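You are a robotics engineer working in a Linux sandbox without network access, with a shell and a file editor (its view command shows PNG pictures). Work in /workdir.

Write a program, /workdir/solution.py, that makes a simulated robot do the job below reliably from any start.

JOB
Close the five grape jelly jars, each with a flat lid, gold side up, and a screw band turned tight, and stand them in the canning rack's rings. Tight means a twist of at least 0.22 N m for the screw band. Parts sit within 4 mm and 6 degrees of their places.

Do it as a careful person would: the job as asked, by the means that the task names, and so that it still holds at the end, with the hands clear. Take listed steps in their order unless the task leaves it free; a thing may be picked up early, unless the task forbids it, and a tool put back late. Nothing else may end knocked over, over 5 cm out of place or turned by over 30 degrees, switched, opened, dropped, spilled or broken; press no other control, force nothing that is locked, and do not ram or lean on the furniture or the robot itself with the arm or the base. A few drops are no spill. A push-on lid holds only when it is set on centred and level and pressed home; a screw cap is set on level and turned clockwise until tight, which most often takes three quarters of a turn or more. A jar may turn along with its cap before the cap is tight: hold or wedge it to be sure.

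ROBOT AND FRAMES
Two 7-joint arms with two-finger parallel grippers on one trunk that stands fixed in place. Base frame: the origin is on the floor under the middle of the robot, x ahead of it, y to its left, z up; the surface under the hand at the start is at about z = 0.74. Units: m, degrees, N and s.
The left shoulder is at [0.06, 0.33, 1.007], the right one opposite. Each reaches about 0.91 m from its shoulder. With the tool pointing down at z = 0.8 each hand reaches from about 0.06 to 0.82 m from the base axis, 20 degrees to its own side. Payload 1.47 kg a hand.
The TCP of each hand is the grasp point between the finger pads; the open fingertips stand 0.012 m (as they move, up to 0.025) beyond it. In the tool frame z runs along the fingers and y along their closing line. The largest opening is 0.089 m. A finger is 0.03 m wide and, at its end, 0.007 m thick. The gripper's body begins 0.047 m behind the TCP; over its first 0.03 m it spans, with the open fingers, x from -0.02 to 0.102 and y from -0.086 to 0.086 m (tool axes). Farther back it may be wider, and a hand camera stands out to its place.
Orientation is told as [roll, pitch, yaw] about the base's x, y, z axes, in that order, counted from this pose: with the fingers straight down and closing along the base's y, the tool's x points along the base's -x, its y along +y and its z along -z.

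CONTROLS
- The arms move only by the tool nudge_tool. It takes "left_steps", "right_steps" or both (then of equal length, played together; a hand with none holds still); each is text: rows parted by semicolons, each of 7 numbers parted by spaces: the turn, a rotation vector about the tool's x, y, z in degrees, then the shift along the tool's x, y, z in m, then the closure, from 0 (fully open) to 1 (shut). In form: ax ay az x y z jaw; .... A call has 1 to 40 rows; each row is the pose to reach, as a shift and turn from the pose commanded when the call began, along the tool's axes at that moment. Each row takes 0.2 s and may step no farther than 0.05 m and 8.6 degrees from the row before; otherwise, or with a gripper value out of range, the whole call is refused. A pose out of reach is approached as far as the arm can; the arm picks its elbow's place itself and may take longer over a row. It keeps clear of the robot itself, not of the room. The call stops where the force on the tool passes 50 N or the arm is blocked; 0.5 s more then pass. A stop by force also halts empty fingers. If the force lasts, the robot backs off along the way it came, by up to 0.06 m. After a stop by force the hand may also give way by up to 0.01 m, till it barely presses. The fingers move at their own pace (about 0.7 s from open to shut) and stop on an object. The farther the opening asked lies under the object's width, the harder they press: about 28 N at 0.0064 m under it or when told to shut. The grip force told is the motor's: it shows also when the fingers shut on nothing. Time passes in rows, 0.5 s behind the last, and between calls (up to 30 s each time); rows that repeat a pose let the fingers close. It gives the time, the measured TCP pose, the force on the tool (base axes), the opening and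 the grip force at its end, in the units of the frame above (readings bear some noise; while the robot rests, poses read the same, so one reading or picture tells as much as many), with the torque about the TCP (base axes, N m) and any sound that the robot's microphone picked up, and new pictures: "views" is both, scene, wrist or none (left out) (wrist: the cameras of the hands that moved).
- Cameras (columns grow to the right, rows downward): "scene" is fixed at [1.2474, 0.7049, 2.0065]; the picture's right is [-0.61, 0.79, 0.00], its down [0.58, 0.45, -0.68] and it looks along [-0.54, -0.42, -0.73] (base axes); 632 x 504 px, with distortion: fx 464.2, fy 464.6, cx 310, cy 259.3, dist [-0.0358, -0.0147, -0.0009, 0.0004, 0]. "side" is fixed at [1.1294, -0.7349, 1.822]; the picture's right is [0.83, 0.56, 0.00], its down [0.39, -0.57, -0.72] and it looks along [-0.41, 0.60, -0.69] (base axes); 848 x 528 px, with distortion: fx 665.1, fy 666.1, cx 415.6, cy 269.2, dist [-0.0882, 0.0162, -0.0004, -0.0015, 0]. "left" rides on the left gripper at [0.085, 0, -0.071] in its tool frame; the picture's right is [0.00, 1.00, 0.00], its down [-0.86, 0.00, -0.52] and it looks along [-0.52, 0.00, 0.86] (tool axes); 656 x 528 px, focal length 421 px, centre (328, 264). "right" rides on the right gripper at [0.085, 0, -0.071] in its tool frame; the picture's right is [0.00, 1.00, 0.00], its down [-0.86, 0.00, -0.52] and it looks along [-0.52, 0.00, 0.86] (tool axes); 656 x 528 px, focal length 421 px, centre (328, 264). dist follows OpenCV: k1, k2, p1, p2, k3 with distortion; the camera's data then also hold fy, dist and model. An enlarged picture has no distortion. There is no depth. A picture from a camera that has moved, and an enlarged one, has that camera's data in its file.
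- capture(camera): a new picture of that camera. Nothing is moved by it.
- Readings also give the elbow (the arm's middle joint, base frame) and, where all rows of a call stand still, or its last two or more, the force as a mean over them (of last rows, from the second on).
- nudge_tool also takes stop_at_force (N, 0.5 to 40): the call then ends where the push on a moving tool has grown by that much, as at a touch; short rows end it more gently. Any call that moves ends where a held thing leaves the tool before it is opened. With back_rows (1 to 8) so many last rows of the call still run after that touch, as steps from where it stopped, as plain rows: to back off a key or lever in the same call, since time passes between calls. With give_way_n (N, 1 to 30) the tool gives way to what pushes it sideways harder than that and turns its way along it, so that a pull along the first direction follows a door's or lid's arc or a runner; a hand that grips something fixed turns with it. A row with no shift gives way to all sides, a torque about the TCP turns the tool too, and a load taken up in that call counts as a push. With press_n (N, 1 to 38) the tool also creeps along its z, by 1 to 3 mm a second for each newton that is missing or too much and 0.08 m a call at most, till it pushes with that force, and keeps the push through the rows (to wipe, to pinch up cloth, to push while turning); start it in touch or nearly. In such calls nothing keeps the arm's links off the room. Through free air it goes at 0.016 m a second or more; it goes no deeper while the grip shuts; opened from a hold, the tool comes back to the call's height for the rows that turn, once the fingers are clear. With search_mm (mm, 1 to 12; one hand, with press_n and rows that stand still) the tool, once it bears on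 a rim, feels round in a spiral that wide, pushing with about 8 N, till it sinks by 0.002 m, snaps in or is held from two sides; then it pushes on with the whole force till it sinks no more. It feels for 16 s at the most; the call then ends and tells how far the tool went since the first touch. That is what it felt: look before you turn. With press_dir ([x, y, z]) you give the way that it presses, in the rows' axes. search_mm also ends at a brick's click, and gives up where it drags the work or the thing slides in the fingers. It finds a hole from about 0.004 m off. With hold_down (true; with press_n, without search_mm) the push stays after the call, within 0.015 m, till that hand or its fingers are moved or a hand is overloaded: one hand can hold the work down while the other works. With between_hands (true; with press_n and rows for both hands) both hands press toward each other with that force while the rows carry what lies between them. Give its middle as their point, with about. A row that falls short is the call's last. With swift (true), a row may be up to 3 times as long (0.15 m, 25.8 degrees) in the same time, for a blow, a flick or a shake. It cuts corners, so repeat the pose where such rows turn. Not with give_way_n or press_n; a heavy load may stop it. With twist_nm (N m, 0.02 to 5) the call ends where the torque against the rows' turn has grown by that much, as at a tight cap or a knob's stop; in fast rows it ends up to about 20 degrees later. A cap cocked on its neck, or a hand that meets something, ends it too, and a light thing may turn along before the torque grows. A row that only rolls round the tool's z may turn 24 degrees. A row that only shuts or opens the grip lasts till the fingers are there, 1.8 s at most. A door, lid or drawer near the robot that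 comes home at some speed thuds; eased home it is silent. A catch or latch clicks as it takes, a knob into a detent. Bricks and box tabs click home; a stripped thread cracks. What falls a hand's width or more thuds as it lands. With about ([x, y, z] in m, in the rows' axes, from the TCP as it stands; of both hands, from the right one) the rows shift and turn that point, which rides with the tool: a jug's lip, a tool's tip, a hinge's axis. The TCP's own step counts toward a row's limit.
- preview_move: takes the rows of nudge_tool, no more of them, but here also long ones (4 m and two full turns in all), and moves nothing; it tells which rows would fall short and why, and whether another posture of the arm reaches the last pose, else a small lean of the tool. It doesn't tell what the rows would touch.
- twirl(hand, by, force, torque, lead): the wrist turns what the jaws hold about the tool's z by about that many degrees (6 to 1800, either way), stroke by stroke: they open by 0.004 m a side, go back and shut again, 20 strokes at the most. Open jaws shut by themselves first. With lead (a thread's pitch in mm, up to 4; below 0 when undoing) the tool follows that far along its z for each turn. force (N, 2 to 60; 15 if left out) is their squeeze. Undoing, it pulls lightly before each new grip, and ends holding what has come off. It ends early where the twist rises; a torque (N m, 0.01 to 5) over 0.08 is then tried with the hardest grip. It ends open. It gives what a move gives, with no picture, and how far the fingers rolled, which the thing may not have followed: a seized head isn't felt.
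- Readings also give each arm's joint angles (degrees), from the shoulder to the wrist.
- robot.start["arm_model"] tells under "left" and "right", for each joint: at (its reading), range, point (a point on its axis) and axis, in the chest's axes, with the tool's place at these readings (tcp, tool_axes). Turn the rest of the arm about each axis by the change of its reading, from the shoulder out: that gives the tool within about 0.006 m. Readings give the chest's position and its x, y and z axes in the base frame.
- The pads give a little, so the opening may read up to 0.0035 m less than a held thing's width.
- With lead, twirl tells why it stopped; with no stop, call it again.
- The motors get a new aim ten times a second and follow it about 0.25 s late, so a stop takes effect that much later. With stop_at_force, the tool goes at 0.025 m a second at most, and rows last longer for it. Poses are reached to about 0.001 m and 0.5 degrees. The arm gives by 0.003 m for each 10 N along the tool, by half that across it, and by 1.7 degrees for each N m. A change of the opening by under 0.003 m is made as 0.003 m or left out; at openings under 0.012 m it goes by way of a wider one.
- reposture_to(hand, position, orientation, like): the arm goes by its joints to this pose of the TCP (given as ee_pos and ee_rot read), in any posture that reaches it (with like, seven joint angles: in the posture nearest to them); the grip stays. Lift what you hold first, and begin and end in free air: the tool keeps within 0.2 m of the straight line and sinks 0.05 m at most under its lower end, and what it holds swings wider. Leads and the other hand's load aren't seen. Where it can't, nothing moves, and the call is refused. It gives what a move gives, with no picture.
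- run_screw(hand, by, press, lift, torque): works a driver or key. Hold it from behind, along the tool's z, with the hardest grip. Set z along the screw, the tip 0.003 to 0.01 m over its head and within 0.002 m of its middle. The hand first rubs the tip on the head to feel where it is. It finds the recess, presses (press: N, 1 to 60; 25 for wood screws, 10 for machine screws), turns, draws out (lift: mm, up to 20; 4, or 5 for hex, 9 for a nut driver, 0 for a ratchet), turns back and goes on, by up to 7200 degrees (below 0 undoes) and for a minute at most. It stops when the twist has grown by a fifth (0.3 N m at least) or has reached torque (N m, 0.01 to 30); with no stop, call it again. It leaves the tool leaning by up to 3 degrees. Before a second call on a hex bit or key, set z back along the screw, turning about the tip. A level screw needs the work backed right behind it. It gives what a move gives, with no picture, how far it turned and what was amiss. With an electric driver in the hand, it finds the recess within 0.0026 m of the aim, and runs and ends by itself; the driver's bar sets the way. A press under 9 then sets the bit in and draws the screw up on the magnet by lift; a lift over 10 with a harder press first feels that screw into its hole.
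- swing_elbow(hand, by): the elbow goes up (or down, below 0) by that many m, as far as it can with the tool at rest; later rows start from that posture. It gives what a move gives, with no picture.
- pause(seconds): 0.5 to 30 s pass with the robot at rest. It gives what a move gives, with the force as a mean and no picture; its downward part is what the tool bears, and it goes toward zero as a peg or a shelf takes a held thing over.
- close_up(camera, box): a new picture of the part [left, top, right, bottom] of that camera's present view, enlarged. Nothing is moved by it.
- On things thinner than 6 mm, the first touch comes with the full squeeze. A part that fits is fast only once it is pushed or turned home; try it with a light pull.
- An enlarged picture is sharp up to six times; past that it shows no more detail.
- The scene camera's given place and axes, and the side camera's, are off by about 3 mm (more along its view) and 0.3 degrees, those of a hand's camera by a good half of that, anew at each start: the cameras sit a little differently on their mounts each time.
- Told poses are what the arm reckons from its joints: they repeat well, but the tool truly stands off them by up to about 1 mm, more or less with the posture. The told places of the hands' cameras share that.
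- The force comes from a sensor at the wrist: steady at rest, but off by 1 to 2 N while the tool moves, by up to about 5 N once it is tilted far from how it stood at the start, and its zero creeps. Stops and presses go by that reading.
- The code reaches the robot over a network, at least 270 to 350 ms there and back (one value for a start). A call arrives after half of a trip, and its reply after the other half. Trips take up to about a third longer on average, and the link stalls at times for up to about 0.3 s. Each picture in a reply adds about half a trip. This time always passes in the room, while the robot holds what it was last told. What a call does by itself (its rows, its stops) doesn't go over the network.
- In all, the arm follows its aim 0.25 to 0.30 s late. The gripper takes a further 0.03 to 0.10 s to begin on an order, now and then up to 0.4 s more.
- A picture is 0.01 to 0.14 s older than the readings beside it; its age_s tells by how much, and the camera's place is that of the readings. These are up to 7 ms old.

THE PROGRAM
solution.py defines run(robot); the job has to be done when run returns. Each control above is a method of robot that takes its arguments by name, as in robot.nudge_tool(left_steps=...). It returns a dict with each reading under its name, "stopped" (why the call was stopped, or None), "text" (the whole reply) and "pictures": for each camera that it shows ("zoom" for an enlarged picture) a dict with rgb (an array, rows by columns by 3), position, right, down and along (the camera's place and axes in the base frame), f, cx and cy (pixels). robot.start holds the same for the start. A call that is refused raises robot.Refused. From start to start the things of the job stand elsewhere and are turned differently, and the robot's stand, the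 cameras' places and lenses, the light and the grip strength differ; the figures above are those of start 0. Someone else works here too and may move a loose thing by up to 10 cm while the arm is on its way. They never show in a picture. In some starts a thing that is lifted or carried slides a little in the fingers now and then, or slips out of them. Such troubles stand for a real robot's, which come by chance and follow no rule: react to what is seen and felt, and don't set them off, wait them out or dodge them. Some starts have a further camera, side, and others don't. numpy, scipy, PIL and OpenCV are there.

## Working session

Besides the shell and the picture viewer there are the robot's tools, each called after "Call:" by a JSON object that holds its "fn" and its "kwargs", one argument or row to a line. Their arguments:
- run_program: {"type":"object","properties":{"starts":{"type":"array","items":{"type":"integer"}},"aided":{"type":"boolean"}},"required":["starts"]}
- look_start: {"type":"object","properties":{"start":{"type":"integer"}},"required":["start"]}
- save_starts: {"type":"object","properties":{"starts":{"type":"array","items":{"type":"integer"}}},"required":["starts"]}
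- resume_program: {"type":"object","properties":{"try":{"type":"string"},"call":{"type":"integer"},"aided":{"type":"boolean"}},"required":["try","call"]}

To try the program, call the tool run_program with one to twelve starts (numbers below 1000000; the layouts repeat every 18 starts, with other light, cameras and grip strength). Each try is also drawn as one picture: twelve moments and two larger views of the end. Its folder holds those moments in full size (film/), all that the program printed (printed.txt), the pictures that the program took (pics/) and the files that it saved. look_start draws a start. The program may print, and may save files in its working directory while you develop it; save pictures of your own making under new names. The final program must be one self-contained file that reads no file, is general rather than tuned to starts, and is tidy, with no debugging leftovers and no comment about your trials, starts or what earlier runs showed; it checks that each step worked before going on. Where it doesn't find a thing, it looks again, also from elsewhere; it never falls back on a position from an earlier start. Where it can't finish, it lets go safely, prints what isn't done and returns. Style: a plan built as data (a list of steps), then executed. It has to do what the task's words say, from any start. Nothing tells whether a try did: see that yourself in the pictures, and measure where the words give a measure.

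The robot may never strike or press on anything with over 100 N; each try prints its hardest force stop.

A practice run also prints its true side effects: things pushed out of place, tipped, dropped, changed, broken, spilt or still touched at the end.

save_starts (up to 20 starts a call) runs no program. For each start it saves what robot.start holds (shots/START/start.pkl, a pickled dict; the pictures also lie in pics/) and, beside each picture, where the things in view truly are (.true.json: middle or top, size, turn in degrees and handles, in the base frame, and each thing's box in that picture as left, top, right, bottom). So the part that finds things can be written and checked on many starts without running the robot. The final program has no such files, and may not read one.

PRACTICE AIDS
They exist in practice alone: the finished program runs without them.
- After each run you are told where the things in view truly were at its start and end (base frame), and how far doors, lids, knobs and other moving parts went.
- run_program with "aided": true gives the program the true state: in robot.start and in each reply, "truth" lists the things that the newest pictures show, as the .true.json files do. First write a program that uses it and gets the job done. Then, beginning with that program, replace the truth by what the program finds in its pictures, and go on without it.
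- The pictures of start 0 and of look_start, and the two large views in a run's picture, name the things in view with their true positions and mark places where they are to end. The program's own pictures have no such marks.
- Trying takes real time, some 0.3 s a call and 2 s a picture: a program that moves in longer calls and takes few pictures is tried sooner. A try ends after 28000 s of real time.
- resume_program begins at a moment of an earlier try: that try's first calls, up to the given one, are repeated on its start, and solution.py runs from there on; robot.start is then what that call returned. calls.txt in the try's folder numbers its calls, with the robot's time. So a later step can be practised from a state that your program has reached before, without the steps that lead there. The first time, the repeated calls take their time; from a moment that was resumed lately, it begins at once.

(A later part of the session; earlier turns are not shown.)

```bash
cd /workdir && cat src/a_head.py src/b_vision.py
```

```text
"""Close five jelly jars with flat lids and screw bands, and stand them in the canning rack.

The left hand brings one jar at a time to a free place near the table's front edge. The right
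hand lays a lid and a band on it and then holds it from the side while the left hand screws the
band tight. The left hand then stands the jar in a ring of the rack. All things are found and
measured with the two hand cameras.
"""
from collections import Counter, namedtuple
from dataclasses import dataclass

import cv2
import numpy as np
from scipy import ndimage
from scipy.optimize import least_squares
from scipy.signal import fftconvolve
from scipy.spatial.transform import Rotation

UP = np.array([0.0, 0.0, 1.0])
TABLE_Z = 0.74
MAT_Z = 0.748
LID_REST_Z = 0.76
RACK_FOUND = 0.5
RACK_SURE = 0.7


# ---------------------------------------------------------------------------------- geometry

def unit(vector):
    return vector / np.linalg.norm(vector, axis=-1, keepdims=True)


def toward(heading):
    """Level unit vector for a heading in degrees."""
    angle = np.radians(heading)
    return np.stack([np.cos(angle), np.sin(angle), np.zeros_like(angle)], axis=-1)


def heading_of(vector):
    return np.degrees(np.arctan2(vector[1], vector[0]))


def angle_between(a, b):
    return np.degrees(np.arccos(np.clip(unit(a) @ unit(b), -1, 1)))


def apart(a, b):
    """Distance between points as seen from above."""
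    return np.linalg.norm(np.asarray(a)[..., :2] - np.asarray(b)[..., :2], axis=-1)


def at_height(point, z):
    return np.array([point[0], point[1], z])


def swing(start, end):
    """The shortest rotation that turns one direction into another."""
    axis = np.cross(start, end)
    angle = np.radians(angle_between(start, end))
    return Rotation.from_rotvec(axis / (np.linalg.norm(axis) + 1e-12) * angle).as_matrix()


def tool_axes(heading, tilt=0.0):
    """Tool pointing down, its camera on the side of the heading, its tips leaning that way."""
    lean = Rotation.from_euler('ZY', [heading, -tilt], degrees=True)
    return lean.as_matrix() @ np.diag([1.0, -1.0, -1.0])


# ------------------------------------------------------------------------------------ vision

def tones(rgb):
    """Colours on a scale that makes edges in shade as strong as edges in light."""
    return np.sqrt(rgb + 10)


def purple(rgb):
    red, green, blue = np.moveaxis(rgb, -1, 0)
    return (np.minimum(red, 1.5 * blue) - green) / (red + green + blue + 30)


def gold(rgb):
    red, green, blue = np.moveaxis(rgb, -1, 0)
    return (green - blue) / (red + green + blue + 30)


def jelly_tones(rgb):
    return 3 * purple(rgb)[..., None]


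def lid_tones(rgb):
    return np.dstack([0.1 * tones(rgb), 4 * gold(rgb)])


def edge_field(image, faint):
    """Thin edges as complex numbers: strength from 0 to 1, and twice the normal's angle."""
    image = ndimage.gaussian_filter(image, (1.2, 1.2, 0))
    dy, dx = np.gradient(image, axis=(0, 1))
    tensor = ((dx + 1j * dy) ** 2).sum(axis=2)
    slope = np.sqrt(np.abs(tensor))
    normal = np.sqrt(tensor) / (slope + 1e-9)
    y, x = np.indices(slope.shape, np.float32)
    crest = np.ones(slope.shape, bool)
    for side in (normal, -normal):
        crest &= slope >= cv2.remap(slope, x + side.real, y + side.imag, cv2.INTER_LINEAR)
    return crest * normal ** 2 * slope ** 2 / (slope ** 2 + faint ** 2)


def spread(edges, sigma):
    """Widens thin edges, keeping their height; two channels for the two parts of each number."""
    parts = np.dstack([edges.real, edges.imag]).astype(np.float32)
    return cv2.GaussianBlur(parts, (0, 0), sigma) * np.float32(sigma * np.sqrt(2 * np.pi))


class View:
    """A picture from a hand's camera, with that camera's mounting error taken out."""

    def __init__(self, picture, mount):
        self.rgb = picture['rgb'].astype(np.float32)
        told = np.array([picture['right'], picture['down'], picture['along']])
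        self.told_axes = Rotation.from_matrix(told).as_matrix()
        self.origin = np.array(picture['position']) + mount[:3] @ self.told_axes
        self.axes = Rotation.from_rotvec(mount[3:]).as_matrix() @ self.told_axes
        self.focal = picture['f']
        self.middle = np.array([picture['cx'], picture['cy']]) - 0.5

    def project(self, points):
        local = (points - self.origin) @ self.axes.T
        return self.middle + self.focal * local[..., :2] / np.maximum(local[..., 2:], 0.01)

    def shows(self, points):
        pixels = self.project(points)
        return np.all((pixels >= 0) & (pixels <= np.array(self.rgb.shape[1::-1]) - 1), axis=-1)

    def sample(self, image, points, border=cv2.BORDER_CONSTANT):
        pixels = self.project(points).astype(np.float32)
        return cv2.remap(image, pixels, None, cv2.INTER_LINEAR, borderMode=border)

    def pixels_per_metre(self, point):
        return self.focal / ((point - self.origin) @ self.axes[2])


@dataclass(frozen=True)
class Shape:
    """A round part as circles (radius, height over its top, where each can be seen)."""
    circles: tuple
    radius: float
    height: float
    least_score: float
    doubt: float = 0.0
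    channels: object = tones

    def outline(self, eye):
        """Points and tangents of the edges that show from the eye, all in the part's frame."""
        spokes = toward(np.arange(0, 360, 6.0))
        points, tangents = [], []
        for radius, height, seen in self.circles:
            ring = radius * spokes + height * UP
            sight = eye - ring
            if seen == 'top':
                keep = np.ones(len(ring), bool)
            elif seen == 'wall':
                keep = (sight * spokes).sum(axis=1) > 0
            else:
                window_radius, window_height = seen
                crossing = ring + sight * (window_height - height) / sight[:, 2:]
                keep = apart(crossing, UP) < window_radius
            points.append(ring[keep])
            tangents.append(np.cross(UP, spokes[keep]))
        return np.concatenate(points), np.concatenate(tangents)


FLANGE = (0.0253, 0.0)
JELLY = (0.0255, -0.0065)
MOUTH = (0.0258, 0.0)
BAND_EDGES = ((*FLANGE, 'top'), (0.0303, 0.0, 'top'), (0.0315, -0.0011, 'top'))
BAND_WALL = ((0.0317, -0.0127, 'wall'), (0.0324, -0.0146, 'wall'))
JAR = Shape(((*JELLY, MOUTH), (*MOUTH, JELLY)), 0.032, 0.096, 0.45, 0.0, jelly_tones)
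LID = Shape(((0.0298, -0.002, 'top'),), 0.030, 0.004, 0.5, 0.12, lid_tones)
LIDDED_JAR = Shape(LID.circles, 0.032, 0.098, 0.5, 0.12, lid_tones)
BAND = Shape(BAND_EDGES + BAND_WALL + ((0.0309, -0.017, FLANGE),), 0.033, 0.0175, 0.58)
CLOSED_JAR = Shape(BAND_EDGES + BAND_WALL, 0.033, 0.1, 0.58)

Fit = namedtuple('Fit', 'top axis score', defaults=(UP, 0.0))


class Evidence:
    """Tells how well outlines lie on the edges of a view, coarsely and finely."""

    def __init__(self, view, channels, near, widths):
        self.view = view
        edges = edge_field(channels(view.rgb), faint=0.09)
        scale = view.pixels_per_metre(near)
        self.maps = [spread(edges, max(width * scale, 0.9)) for width in widths]

    def directions(self, points, tangents):
        along = self.view.project(points + 1e-4 * tangents) - self.view.project(points)
        normal = -(unit(along) @ [1, 1j]) ** 2
        return np.stack([normal.real, normal.imag], axis=-1)

    def rate(self, level, outlines, directions):
        match = (self.view.sample(self.maps[level], outlines) * directions).sum(axis=-1)
        return np.tanh(1.5 * match).mean(axis=-1)


def evolve(rate, crowd, rng, gather):
    """Differential evolution, which roams widely or gathers round the best; best ones first."""
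    ratings = rate(crowd)
    for _ in range(22 if gather else 120):
        a, b = rng.integers(len(crowd), size=(2, len(crowd)))
        leaders = rng.choice(np.argsort(-ratings)[:len(crowd) // 5], len(crowd))
        stride = rng.uniform(0.1, 0.9, (len(crowd), 1)) ** 2
        trials = crowd + stride * (crowd[a] - crowd[b] + gather * (crowd[leaders] - crowd))
        tried = rate(trials)
        crowd = np.where((tried > ratings)[:, None], trials, crowd)
        ratings = np.maximum(tried, ratings)
    order = np.argsort(-ratings)
    return crowd[order], ratings[order]


def search(evidence, shape, guess, play, lean, rng):
    """The place of a round part's top and its axis, this near a guess (m across, along; degrees)."""
    frame = swing(UP, guess.axis)
    limits = np.array([play[0], play[0], play[1], np.radians(lean), np.radians(lean)])

    def poses(crowd):
        turn = Rotation.from_rotvec(np.c_[crowd[:, 3:], np.zeros(len(crowd))])
        return guess.top + crowd[:, :3] @ frame.T, frame @ turn.as_matrix()

    crowd = rng.uniform(-1, 1, (3000, 5)) * limits
    best = np.zeros((1, 5))
    for level, size in enumerate((200, 120, 60)):
        (centre,), (turn,) = poses(best)
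        points, tangents = shape.outline((evidence.view.origin - centre) @ turn)
        directions = evidence.directions(centre + points @ turn.T, tangents @ turn.T)

        def rate(crowd):
            centres, turns = poses(crowd)
            outlines = centres[:, None] + points @ turns.transpose(0, 2, 1)
            excess = np.maximum(np.abs(crowd) / limits - 1, 0).sum(axis=1)
            leaning = np.linalg.norm(crowd[:, 3:], axis=1)
            return evidence.rate(level, outlines, directions) - excess - 0.08 * leaning

        if level:
            jitter = rng.normal(size=(1000, 5)) * np.minimum(limits, [5e-4, 5e-4, 1e-3, .03, .03])
            crowd = np.r_[crowd, rng.choice(crowd, 1000) + jitter / level]
        crowd, ratings = evolve(rate, crowd[np.argsort(-rate(crowd))[:size]], rng, level > 0)
        best = crowd[:1]
    (centre,), (turn,) = poses(best)
    return Fit(centre, turn[:, 2], ratings[0])


def fit_part(view, shape, guess, lean=17.0):
    """A round part's place near a guess. Without a lean, its height and axis are taken as known."""
    rng = np.random.default_rng(0)
    evidence = Evidence(view, shape.channels, guess.top, (0.0007, 0.0004, 0.0002))

    expected = search(evidence, shape, guess, (0.012, 0.003), 1.0, rng)
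    if not lean:
        return expected
    near = search(evidence, shape, guess, (0.005, 0.005), 7.0, rng)
    wide = search(evidence, shape, guess, (0.012, 0.018), lean, rng)
    free = max(near, wide, key=lambda fit: fit.score)
    return free if free.score > expected.score + shape.doubt else expected
```

```bash
cd /workdir && cat src/c_find.py src/d_hand.py
```

```text
class Plan:
    """A view redrawn as seen from straight above on a level plane, in cells of a millimetre."""
    CELL = 0.001

    def __init__(self, view, z, x_range=(0.3, 1.0), y_range=(-0.55, 0.8)):
        x, y = np.meshgrid(np.arange(*x_range, self.CELL), np.arange(*y_range, self.CELL))
        points = np.dstack([x, y, np.full_like(x, z)])
        shown = view.shows(points)
        box = np.ix_(shown.any(axis=1), shown.any(axis=0))
        self.points, self.shown = points[box], shown[box]
        self.rgb = view.sample(view.rgb, self.points, cv2.BORDER_REPLICATE)

    def offsets(self, radius):
        reach = int(radius / self.CELL) + 3
        y, x = np.mgrid[-reach:reach + 1, -reach:reach + 1] * self.CELL
        return x + 1j * y

    def edges(self):
        return edge_field(tones(self.rgb), faint=0.12) * self.shown

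    def ring_match(self, edges, radius, slack=0.001):
        """For each cell, the share of a circle round it that runs along edges."""
        offsets = self.offsets(radius + 2 * slack)
        ring = np.exp(-0.5 * ((np.abs(offsets) - radius) / slack) ** 2)
        kernel = ring * np.exp(-2j * np.angle(offsets)) * self.CELL / (2 * np.pi * radius)
        return fftconvolve(edges, kernel, mode='same').real

    def mean_within(self, values, inner, outer):
        distance = np.abs(self.offsets(outer))
        kernel = (distance >= inner) & (distance <= outer)
        return fftconvolve(values * self.shown, kernel / kernel.sum(), mode='same')

    def peaks(self, rating, least):
        tops = (rating == ndimage.maximum_filter(rating, 71)) & (rating > least)
        return [Fit(point, UP, score) for point, score in zip(self.points[tops], rating[tops])]


def spot_jars(view):
    """Open jars, by the purple disc of their jelly."""
    plan = Plan(view, MAT_Z + JAR.height + JELLY[1])
    jelly = (purple(plan.rgb) > 0.16).astype(float)
    rating = plan.mean_within(jelly, 0, 0.024) - 0.6 * plan.mean_within(jelly, 0.028, 0.034)
    return [fit._replace(top=fit.top - JELLY[1] * UP) for fit in plan.peaks(rating, 0.55)]


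def golden_disc(plan):
    """For each cell, whether a lid-sized disc round it is gold."""
    tint = gold(plan.rgb)
    inside, rim, around = (plan.mean_within(tint, *span)
                           for span in ((0, 0.028), (0.026, 0.03), (0.032, 0.036)))
    return (inside > around + 0.04) | (rim > 0.1)


def spot_lids(view):
    """Lids, by their round outline and their gold."""
    plan = Plan(view, LID_REST_Z)
    return plan.peaks(plan.ring_match(plan.edges(), LID.radius) * golden_disc(plan), 0.42)


def spot_bands(view):
    """Bands, by the two edges of their grey flange."""
    plan = Plan(view, MAT_Z + BAND.height)
    edges = plan.edges()
    rating = np.minimum(plan.ring_match(edges, FLANGE[0]), plan.ring_match(edges, 0.0312))
    over_jelly = plan.mean_within(purple(plan.rgb), 0, 0.02) > 0.05
    return plan.peaks(rating * ~golden_disc(plan) * ~over_jelly, 0.42)


def spot_covered_jars(view):
    """Jars with a lid on, with or without a band."""
    plan = Plan(view, TABLE_Z + CLOSED_JAR.height + 0.003)
    edges = plan.edges()
    rating = np.maximum(plan.ring_match(edges, FLANGE[0]), plan.ring_match(edges, LID.radius))
    return plan.peaks(rating * (plan.mean_within(gold(plan.rgb), 0, 0.02) > 0.08), 0.42)


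def in_sight(view, points, balls):
    """Which points the view shows past the balls, given as rows of x, y, z and radius."""
    rays = points - view.origin
    centres = balls[:, :3] - view.origin
    depth = unit(rays) @ centres.T
    covered = (centres ** 2).sum(axis=1) - depth ** 2 < balls[:, 3] ** 2
    nearer = depth < np.linalg.norm(rays, axis=1, keepdims=True)
    return view.shows(points) & ~(covered & nearer).any(axis=1)


@dataclass(frozen=True)
class Rack:
    """The canning rack: the middle of its foot, and the heading of its first ring."""
    centre: np.ndarray
    heading: float
    score: float = 0.0

    RADIUS = 0.112
    RING_HEIGHT = 0.031
    FLOOR_HEIGHT = 0.004

    def ring(self, index):
        """Where the foot of a jar stands in a ring."""
        return self.centre + 0.075 * toward(self.heading + 72.0 * index) + self.FLOOR_HEIGHT * UP

    def numbered_like(self, earlier):
        """This rack, or the earlier one's turn where the two differ only by whole rings."""
        turn = (self.heading - earlier.heading + 36) % 72 - 36
        return Rack(self.centre, earlier.heading + turn, self.score)

    def handles(self):
        bearings = self.heading + np.array([80.0, 90.0, 100.0, -80.0, -90.0, -100.0])
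        return self.centre + 0.12 * toward(bearings) + 0.063 * UP

    def wires(self):
        """Points along the wires, and the wires' directions there."""
        circles = [(at_height(self.ring(k), self.centre[2] + self.RING_HEIGHT), 0.0354)
                   for k in range(5)]
        circles += [(self.centre + 0.002 * UP, radius) for radius in (0.04, self.RADIUS)]
        spokes = toward(self.heading + np.arange(0, 360, 5.0))
        points = [middle + radius * spokes for middle, radius in circles]
        tangents = [np.cross(UP, spokes)] * len(circles)
        first, across = toward(self.heading), toward(self.heading + 90.0)
        for offset, direction in [(0.02 * k * first, across) for k in range(-5, 6)] + [(0, first)]:
            steps = np.linspace(-1, 1, 14)[:, None] * np.sqrt(0.108 ** 2 - np.sum(offset ** 2))
            points.append(self.centre + offset + steps * direction + 0.003 * UP)
            tangents.append(np.tile(direction, (14, 1)))
        return np.concatenate(points), np.concatenate(tangents)


def fit_rack(view, guess, balls, evidence=None):
    """The rack's place and turn, searched for near a guess."""
    rng = np.random.default_rng(0)
    evidence = evidence or Evidence(view, tones, guess.centre, (0.0025, 0.0013))
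    points, tangents = guess.wires()
    seen = in_sight(view, points, balls)
    if seen.sum() < 60:
        return Rack(guess.centre, guess.heading)
    points, directions = points[seen], evidence.directions(points[seen], tangents[seen])
    limits = np.array([0.007, 0.007, 0.004, np.radians(4)])
    crowd = rng.uniform(-1, 1, (1500, 4)) * limits
    for level, size in enumerate((100, 50)):
        def rate(crowd):
            turns = Rotation.from_rotvec(crowd[:, 3:] * UP).as_matrix()
            wires = (points - guess.centre) @ turns.transpose(0, 2, 1) + guess.centre
            excess = np.maximum(np.abs(crowd) / limits - 1, 0).sum(axis=1)
            return evidence.rate(level, wires + crowd[:, None, :3], directions) - excess

        crowd = np.r_[crowd, rng.choice(crowd, 300) + rng.normal(size=(300, 4)) * limits / 8]
        crowd, ratings = evolve(rate, crowd[np.argsort(-rate(crowd))[:size]], rng, True)
    return Rack(guess.centre + crowd[0, :3], guess.heading + np.degrees(crowd[0, 3]), ratings[0])


def spot_rack(view, balls):
    """The rack, wherever it stands in the view: first its round foot, then its turn."""
    plan = Plan(view, TABLE_Z + 0.002)
    feet = plan.peaks(plan.ring_match(plan.edges(), Rack.RADIUS, slack=0.0015), 0.1)
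    best = Rack(np.zeros(3), 0.0)
    for foot in sorted(feet, key=lambda fit: -fit.score)[:3]:
        centre = at_height(foot.top, TABLE_Z)
        evidence = Evidence(view, tones, centre, (0.0025, 0.0013))

        def rate(rack):
            points, tangents = rack.wires()
            return evidence.rate(0, points[None], evidence.directions(points, tangents))[0]

        rough = max((Rack(centre, heading) for heading in np.arange(0, 180, 2.0)), key=rate)
        for heading in rough.heading + np.arange(0, 360, 36.0):
            best = max(best, fit_rack(view, Rack(centre, heading), balls, evidence),
                       key=lambda rack: rack.score)
        if best.score > RACK_FOUND:
            break
    return best


def bare_table(view, rack):
    """Points on the table round the rack, and how far each is from any edge or thing."""
    plan = Plan(view, TABLE_Z)
    shades = tones(plan.rgb)
    slope = np.linalg.norm([ndimage.gaussian_gradient_magnitude(channel, 1.2)
                            for channel in np.moveaxis(shades, -1, 0)], axis=0)
    distance = apart(plan.points, rack.centre)
    beside_rack = (distance > 0.118) & (distance < 0.135) & plan.shown
    wood = np.median(shades[beside_rack].mean(axis=-1))
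    plain = (slope < 0.035 * wood) & (shades.mean(axis=-1) > 0.55 * wood) & plan.shown
    plain = ndimage.binary_erosion(plain, iterations=2)
    patches, _ = ndimage.label(plain)
    in_front = plain & beside_rack & (plan.points[..., 0] < rack.centre[0])
    table = plain & (patches == np.bincount(patches[in_front], minlength=1).argmax())
    return plan.points, (ndimage.distance_transform_edt(table) + 2) * Plan.CELL


# ------------------------------------------------------------------------------------- hands

OPEN = 0.089
TIP = 0.02
PAD_HALF_WIDTH = 0.016
TOOL_AT_ZERO = np.diag([-1.0, 1.0, -1.0])
CAMERA_PLACE = np.array([0.085, 0.0, -0.071])
CAMERA_AXES = np.array([[0.0, 1.0, 0.0], [-0.856, 0.0, -0.517], [-0.517, 0.0, 0.856]])
PAST_THE_LOAD = np.array([0.048, 0.0, 0.075])
TRAVEL_Z = 0.885
TOP_POSTURE = (0, -16, 0, 128, 0, 68, 0)
SIDE_POSTURE = (26, 40, 35, 135, -150, 80, 150)

Pose = namedtuple('Pose', 'position axes')
Load = namedtuple('Load', 'shape top axis')


class Trouble(Exception):
    """A step did not work out."""


def shifted(pose, offset):
    return Pose(pose.position + offset, pose.axes)


def spin_and_lean(start, end):
    """The turn between poses, as a spin about the upright that never faces the robot, and a lean."""
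    first, last = (heading_of(np.cross(UP, pose.axes[:, 1])) for pose in (start, end))
    spin = np.radians(last - first) * UP
    unspun = Rotation.from_rotvec(-spin).as_matrix() @ end.axes
    return spin, Rotation.from_matrix(start.axes.T @ unspun).as_rotvec()


def blend(start, end, share):
    spin, lean = Rotation.from_rotvec(share * np.array(spin_and_lean(start, end))).as_matrix()
    return Pose(start.position + share * (end.position - start.position), spin @ start.axes @ lean)


def turn_between(start, end):
    return np.degrees(np.linalg.norm(spin_and_lean(start, end), axis=1).sum())


def gripper_points(opening):
    """Points on the outside of the gripper, in the tool's frame."""
    half = opening / 2
    finger = [(x, half + thickness, z) for x in (-PAD_HALF_WIDTH, 0, PAD_HALF_WIDTH)
              for thickness, z in ((0, TIP), (0.0075, TIP), (0.014, TIP - 0.008), (0.014, -0.02))]
    knuckle = [(0, half + 0.013, -0.028), (0, half + 0.03, -0.045), (0, 0.086, -0.06)]
    body = [(0.02, 0.05, -0.047), (-0.02, 0.05, -0.047), (0.073, 0.013, -0.066),
            (0.106, 0.013, -0.066), (-0.056, 0.03, -0.082), (-0.056, 0.03, -0.12),
            (-0.05, 0.05, -0.16), (-0.09, 0.03, -0.2), (-0.12, 0.03, -0.25)]
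    one_side = np.array(finger + knuckle + body)
    return np.r_[one_side, one_side * [1, -1, 1]]


class Hand:
    """One arm with its gripper, its camera and what it holds."""

    def __init__(self, robot, name):
        self.robot = robot
        self.name = name
        self.side = 1 if name == 'left' else -1
        self.shoulder = np.array(robot.start['chest position']) + [0.06, 0.33 * self.side, 0]
        self.lens = {key: robot.start['pictures'][name][key] for key in ('f', 'cx', 'cy')}
        self.picture_size = np.array(robot.start['pictures'][name]['rgb'].shape[1::-1])
        self.reply = robot.start
        self.opening = OPEN
        self.mount = np.zeros(6)
        self.load = None
        self.sideways = False

    def reading(self, key):
        return np.array(self.reply[f'{self.name}_{key}'])

    @property
    def pose(self):
        turn = Rotation.from_euler('xyz', self.reading('ee_rot'), degrees=True)
        return Pose(self.reading('ee_pos'), turn.as_matrix() @ TOOL_AT_ZERO)

    def bearing(self, point):
        return heading_of(point - self.shoulder)

    def stretch(self, pose):
        """How far the wrist is from the shoulder with the tool at this pose."""
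        flange = pose.position - 0.247 * pose.axes[:, 2] - self.shoulder
        along = flange @ pose.axes[:, 2]
        return np.hypot(along, np.linalg.norm(flange - along * pose.axes[:, 2]) - 0.076)

    def reaches(self, pose):
        return 0.26 < self.stretch(pose) < 0.635

    def outline(self, opening=None):
        """Points on the gripper and on what it holds, in the tool's frame."""
        if self.load is None:
            return gripper_points(opening or self.opening)
        shape, top, axis = self.load
        rim = shape.radius * toward(np.arange(0, 360, 30.0)) @ swing(UP, axis).T
        return np.r_[gripper_points(2 * shape.radius), top + rim - shape.height * axis]

    def balls(self):
        """Balls that cover the fingers and what they hold, in the base frame."""
        half = float(self.reading('width')) / 2 + 0.008
        balls = [(0, side * half, z, 0.019) for side in (-1, 1) for z in (0.01, -0.005, -0.02)]
        if self.load:
            shape, top, axis = self.load
            balls += [(*(top - depth * axis), shape.radius + 0.003)
                      for depth in np.arange(0, shape.height, 0.016)]
        balls = np.array(balls)
        return np.c_[self.pose.position + balls[:, :3] @ self.pose.axes.T, balls[:, 3]]

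    def play(self, rows, **options):
        """Plays rows of (turn, shift) along the tool's axes; tells why they stopped, if so."""
        jaw = np.clip(1 - self.opening / OPEN, 0, 1)
        text = ';'.join(' '.join(f'{value:.5f}' for value in (*turn, *shift, jaw))
                        for turn, shift in rows)
        self.reply = self.robot.nudge_tool(**{f'{self.name}_steps': text}, **options)
        return self.reply['stopped']

    def follow(self, poses, step, **options):
        """Goes through the poses by steps of at most this length; tells why it stopped, if so."""
        track = [self.pose]
        for pose in poses:
            start = track[-1]
            count = int(max(np.linalg.norm(pose.position - start.position) / step,
                            turn_between(start, pose) / 7.5)) + 1
            track += [blend(start, pose, (k + 1) / count) for k in range(count)]
        track = track[1:-1] + [blend(track[-2], track[-1], 0.7), track[-1]]
        for first in range(0, len(track), 40):
            position, axes = self.pose
            rows = [(Rotation.from_matrix(axes.T @ pose.axes).as_rotvec(degrees=True),
                     axes.T @ (pose.position - position)) for pose in track[first:first + 40]]
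            stopped = self.play(rows, **options)
            if stopped:
                return stopped
        return None

    def move(self, *poses, step=0.04):
        """A move through free air, which has to arrive."""
        stopped = self.follow(poses, step)
        self.check_load()
        if stopped:
            raise Trouble(f'the {self.name} hand was stopped: {stopped}')
        if np.linalg.norm(self.pose.position - poses[-1].position) > 0.008:
            raise Trouble(f'the {self.name} hand did not reach its aim')

    def settle(self, pose):
        """A short, slow move that ends over the pose as exactly as the arm can."""
        for _ in range(4):
            self.move(pose, step=0.008)
            if apart(self.pose.position, pose.position) < 0.0004:
                break

    def feel_toward(self, pose, force, step=0.005):
        """A slow move that ends at a touch; tells whether there was one."""
        stopped = self.follow([pose], step, stop_at_force=force)
        self.check_load()
        return bool(stopped)

    def lower(self, pose, past, force=3.0):
        """Lowers the load to a little past a pose; how far over it it came to rest, if it did."""
        if not self.feel_toward(shifted(pose, -past * UP), force, step=0.0015):
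            return None
        return self.pose.position[2] - pose.position[2]

    def travel(self, goal):
        """Goes to a pose over the tops of the jars."""
        start, outline = self.pose, self.outline()
        if apart(start.position, goal.position) < 0.015 and turn_between(start, goal) < 12:
            self.move(goal, step=0.02)
            return
        shares = np.linspace(0, 1, int(turn_between(start, goal) / 25) + 2)
        self.move(*(raised(blend(start, goal, share), outline, TRAVEL_Z) for share in shares), goal)

    def carry(self, goal, posts):
        self.move(*plan_carry(self, goal, posts), step=0.025)

    def fly(self, goal):
        """Takes the empty hand up and on to a high pose, with the arm in its usual posture."""
        if self.pose.position[2] < 0.96:
            self.rise(0.97 - self.pose.position[2])
        self.reposture(goal, TOP_POSTURE)

    def park(self):
        self.fly(Pose(np.array([0.42, 0.43 * self.side, 1.02]), tool_axes(0.0, 10)))

    def rise(self, height):
        self.move(shifted(self.pose, height * UP), step=0.02)

    def grip(self, opening):
        """Sets the fingers and gives the opening that they reached."""
        self.opening = opening
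        self.play([(np.zeros(3), np.zeros(3))])
        return float(self.reading('width'))

    def clamps(self, shape):
        """Whether the fingers press on something as wide as this part."""
        return (abs(self.reading('width') - 2 * shape.radius + 0.001) < 0.0035
                and self.reading('grip_force') > 2.5)

    def close_on(self, shape):
        """Grips a part, a thin lid with no more than a moderate force."""
        for opening in (0.056, 0.0525, 0.049) if shape is LID else (0.0,):
            self.grip(opening)
            if self.reading('grip_force') > 10:
                break
        if not self.clamps(shape):
            raise Trouble(f'the {self.name} fingers did not close on their part')

    def check_load(self):
        """Notices a grip that has given way, and keeps hold of a load that is still there."""
        if self.load and not self.clamps(self.load.shape):
            self.grip(self.opening)
            if not self.clamps(self.load.shape):
                self.load = None
            raise Trouble(f'something slipped in the {self.name} hand')

    def take(self, shape, part, pose):
        """Brings the fingers down round a part, grips it and lifts it a little."""
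        self.opening = 2 * shape.radius + 0.014
        self.travel(raised(pose, self.outline(), part.top[2] + 0.012))
        if self.feel_toward(pose, force=6):
            if self.pose.position[2] - pose.position[2] > 0.004:
                raise Trouble('the fingers came down on something')
            self.rise(0.002)
        self.close_on(shape)
        self.hold(shape, part)
        self.load = self.load._replace(top=self.load.top * [1, 0, 1])
        self.move(shifted(self.pose, 0.015 * UP), step=0.008)

    def let_go(self):
        width = float(self.reading('width'))
        self.load = None
        self.grip(min(width + 0.014, OPEN))

    def roll(self, angle, row, lead, **options):
        """Turns clockwise about the tool's axis, following a thread of this lead."""
        angles = np.linspace(0, angle, int(abs(angle) / row) + 2)[1:]
        return self.play([(a * UP, a / 360 * lead * UP) for a in angles], **options)

    def reposture(self, pose, posture):
        """Goes by the joints to a pose in free air, or to one near it, in about this posture."""
        turn = Rotation.from_matrix(pose.axes @ TOOL_AT_ZERO).as_euler('xyz', degrees=True)
        for offset in ([0, 0, 0], [0.01, 0, 0.01], [0, 0.02 * self.side, 0.02], [0.03, 0, 0.03]):
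            position = pose.position + offset
            try:
                self.reply = self.robot.reposture_to(hand=self.name, position=position.tolist(),
                                                     orientation=turn.tolist(), like=list(posture))
            except self.robot.Refused:
                continue
            self.sideways = posture is SIDE_POSTURE
            if np.linalg.norm(self.pose.position - position) < 0.01:
                return
            break
        raise Trouble(f'the {self.name} arm did not reach its posture')

    def look(self):
        return View(self.robot.capture(camera=self.name)['pictures'][self.name], self.mount)

    def look_down(self, x, y, z):
        """A view straight down, from the hand at this place."""
        if self.opening < OPEN:
            self.grip(OPEN)
        self.fly(Pose(np.array([x, y, z]), tool_axes(0.0, 31)))
        return self.look()

    def zoom(self, point, size):
        """An enlarged view of a field of this size round a point."""
        position, axes = self.pose
        local = CAMERA_AXES @ (axes.T @ (point - position) - CAMERA_PLACE)
        scale = self.lens['f'] / max(local[2], 0.03)
        half = np.minimum(scale * size / 2 * self.picture_size / self.picture_size[1],
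                          self.picture_size / 2)
        middle = np.array([self.lens['cx'], self.lens['cy']]) + scale * local[:2]
        middle = np.clip(middle, half, self.picture_size - half)
        box = [int(value) for value in (*(middle - half), *(middle + half))]
        return View(self.robot.close_up(camera=self.name, box=box)['pictures']['zoom'], self.mount)

    def measure(self, shape, guess, lean=17.0):
        """The exact place of a part from a close look, or None where it isn't near the guess."""
        fit = fit_part(self.zoom(guess.top, 0.1), shape, guess, lean)
        return fit if fit.score >= shape.least_score else None

    def measure_load(self):
        """Sees how the held part lies in the fingers now."""
        before = self.held()
        fit = self.measure(self.load.shape, before)
        if fit is not None:
            turned = angle_between(fit.axis, before.axis) > 1.0
            self.hold(self.load.shape, fit if turned else fit._replace(axis=before.axis))

    def held(self):
        """Where the top of the held part is, and its axis, in the base frame."""
        position, axes = self.pose
        return Fit(position + axes @ self.load.top, axes @ self.load.axis)

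    def hold(self, shape, part):
        position, axes = self.pose
        self.load = Load(shape, axes.T @ (part.top - position), axes.T @ part.axis)

    def placing(self, top, heading, axis=UP):
        """The pose with this heading that has the held part's top there, and its axis so."""
        axes = tool_axes(heading)
        axes = swing(axes @ self.load.axis, axis) @ axes
        return Pose(top - axes @ self.load.top, axes)


def solve_mount(sightings):
    """A camera's mounting error from (view, fit) pairs of one part, and the misfit left."""
    def misfits(unknown):
        turn = Rotation.from_rotvec(unknown[3:6]).as_matrix()
        rows = [unknown[:3] + view.told_axes @ (fit.top - view.origin) @ turn
                - view.told_axes @ (unknown[6:] - view.origin) for view, fit in sightings]
        return np.array(rows)

    def weighted(unknown):
        return np.r_[(misfits(unknown) / [3e-4, 3e-4, 6e-4]).ravel(), unknown[:6] / 0.003]

    start = np.r_[np.zeros(6), sightings[0][1].top]
    unknown = least_squares(weighted, start, x_scale=1e-3).x
    return unknown[:6], np.abs(misfits(unknown)).max()


# ---------------------------------------------------------------------------------- planning

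GRASP_TILTS = (0, 10, 20, 30, 40, 50)

Grasp = namedtuple('Grasp', 'pose heading tilt')


def clearance(points, posts):
    """The least gap between points and upright posts, given as rows of x, y, top and radius."""
    sideways = apart(points[:, None], posts) - posts[:, 3]
    return np.maximum(sideways, points[:, None, 2] - posts[:, 2]).min(initial=1.0)


def raised(pose, outline, z):
    """The pose, lifted if need be so that no point of the outline is lower than z."""
    return shifted(pose, max(z - pose.position[2] - (outline @ pose.axes[2]).min(), 0) * UP)


def grip_offset(shape, tilt):
    """Where the middle of a part's top lies in the tool's frame when it is gripped at a tilt."""
    sin, cos = np.sin(np.radians(tilt)), np.cos(np.radians(tilt))
    axis = np.array([sin, 0, -cos])
    if shape in (JAR, LIDDED_JAR):
        return min(0.03, (0.038 - 0.03 * sin) / cos) * axis
    if shape is CLOSED_JAR:
        return min(0.008 + 0.016 * sin, (0.038 - 0.033 * sin) / cos) * axis
    across = -0.009 * min(tilt / 30, 1)
    tips_below_middle = (0.0048 + 0.003 * sin) if shape is LID else 0.004
    along = TIP - (tips_below_middle - (across + PAD_HALF_WIDTH) * sin) / cos
    return np.array([across, 0, along]) + shape.height / 2 * axis


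def plan_grasp(hand, shape, part, posts, tilts=GRASP_TILTS, spurned=()):
    """The way to have the fingers round a part that is in reach and best clears the posts."""
    outline = gripper_points(2 * shape.radius + 0.014)
    upright = swing(UP, part.axis)
    options = []
    for tilt in tilts:
        for turn in range(-90, 91, 10):
            heading = hand.bearing(part.top) + turn
            axes = upright @ tool_axes(heading, tilt)
            pose = Pose(part.top - axes @ grip_offset(shape, tilt), axes)
            above = raised(shifted(pose, 0.06 * UP), outline, TRAVEL_Z)
            if hand.reaches(pose) and hand.reaches(above):
                gap = clearance(pose.position + outline @ axes.T, posts)
                again = any(abs(heading - other) < 25 for other in spurned)
                cost = 0.02 * tilt + 0.004 * abs(turn) - 100 * min(gap, 0.016) + again
                options.append((cost, Grasp(pose, heading, tilt)))
    if not options:
        raise Trouble(f'a part is out of the {hand.name} hand\'s reach')
    return min(options, key=lambda option: option[0])[1]


def plan_carry(hand, goal, posts):
    """Poses that take the load to the goal just over what is in the way, round it if lower."""
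    start, outline = hand.pose, hand.outline()
    count = int(max(apart(goal.position, start.position) / 0.02, turn_between(start, goal) / 6)) + 2
    shares = np.linspace(0, 1, count)
    line = [blend(start, goal, share) for share in shares]
    across = np.cross(UP, goal.position - start.position)
    front = min(start.position[0], goal.position[0]) - 0.005
    routes = []
    for bow in np.arange(-0.6, 0.61, 0.1):
        poses = [Pose(at_height(pose.position + bow * np.sin(np.pi * share) * across, 0), pose.axes)
                 for pose, share in zip(line, shares)]
        heights = []
        for pose in poses:
            points = pose.position + outline @ pose.axes.T
            over = apart(points[:, None], posts) < posts[:, 3] + 0.01
            ground = np.where(over, posts[:, 2], MAT_Z).max(axis=1, initial=MAT_Z)
            heights.append((ground - points[:, 2]).max() + 0.014)
        heights[0] = max(heights[0], start.position[2])
        heights[-1] = max(heights[-1], goal.position[2])
        heights = ndimage.maximum_filter1d(heights, 5)
        poses = [shifted(pose, height * UP) for pose, height in zip(poses, heights)]
        faults = sum(pose.position[0] < front or hand.stretch(pose) > 0.642 for pose in poses)
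        routes.append((faults + heights.mean() + 0.02 * abs(bow), poses))
    return min(routes, key=lambda route: route[0])[1] + [goal]
```

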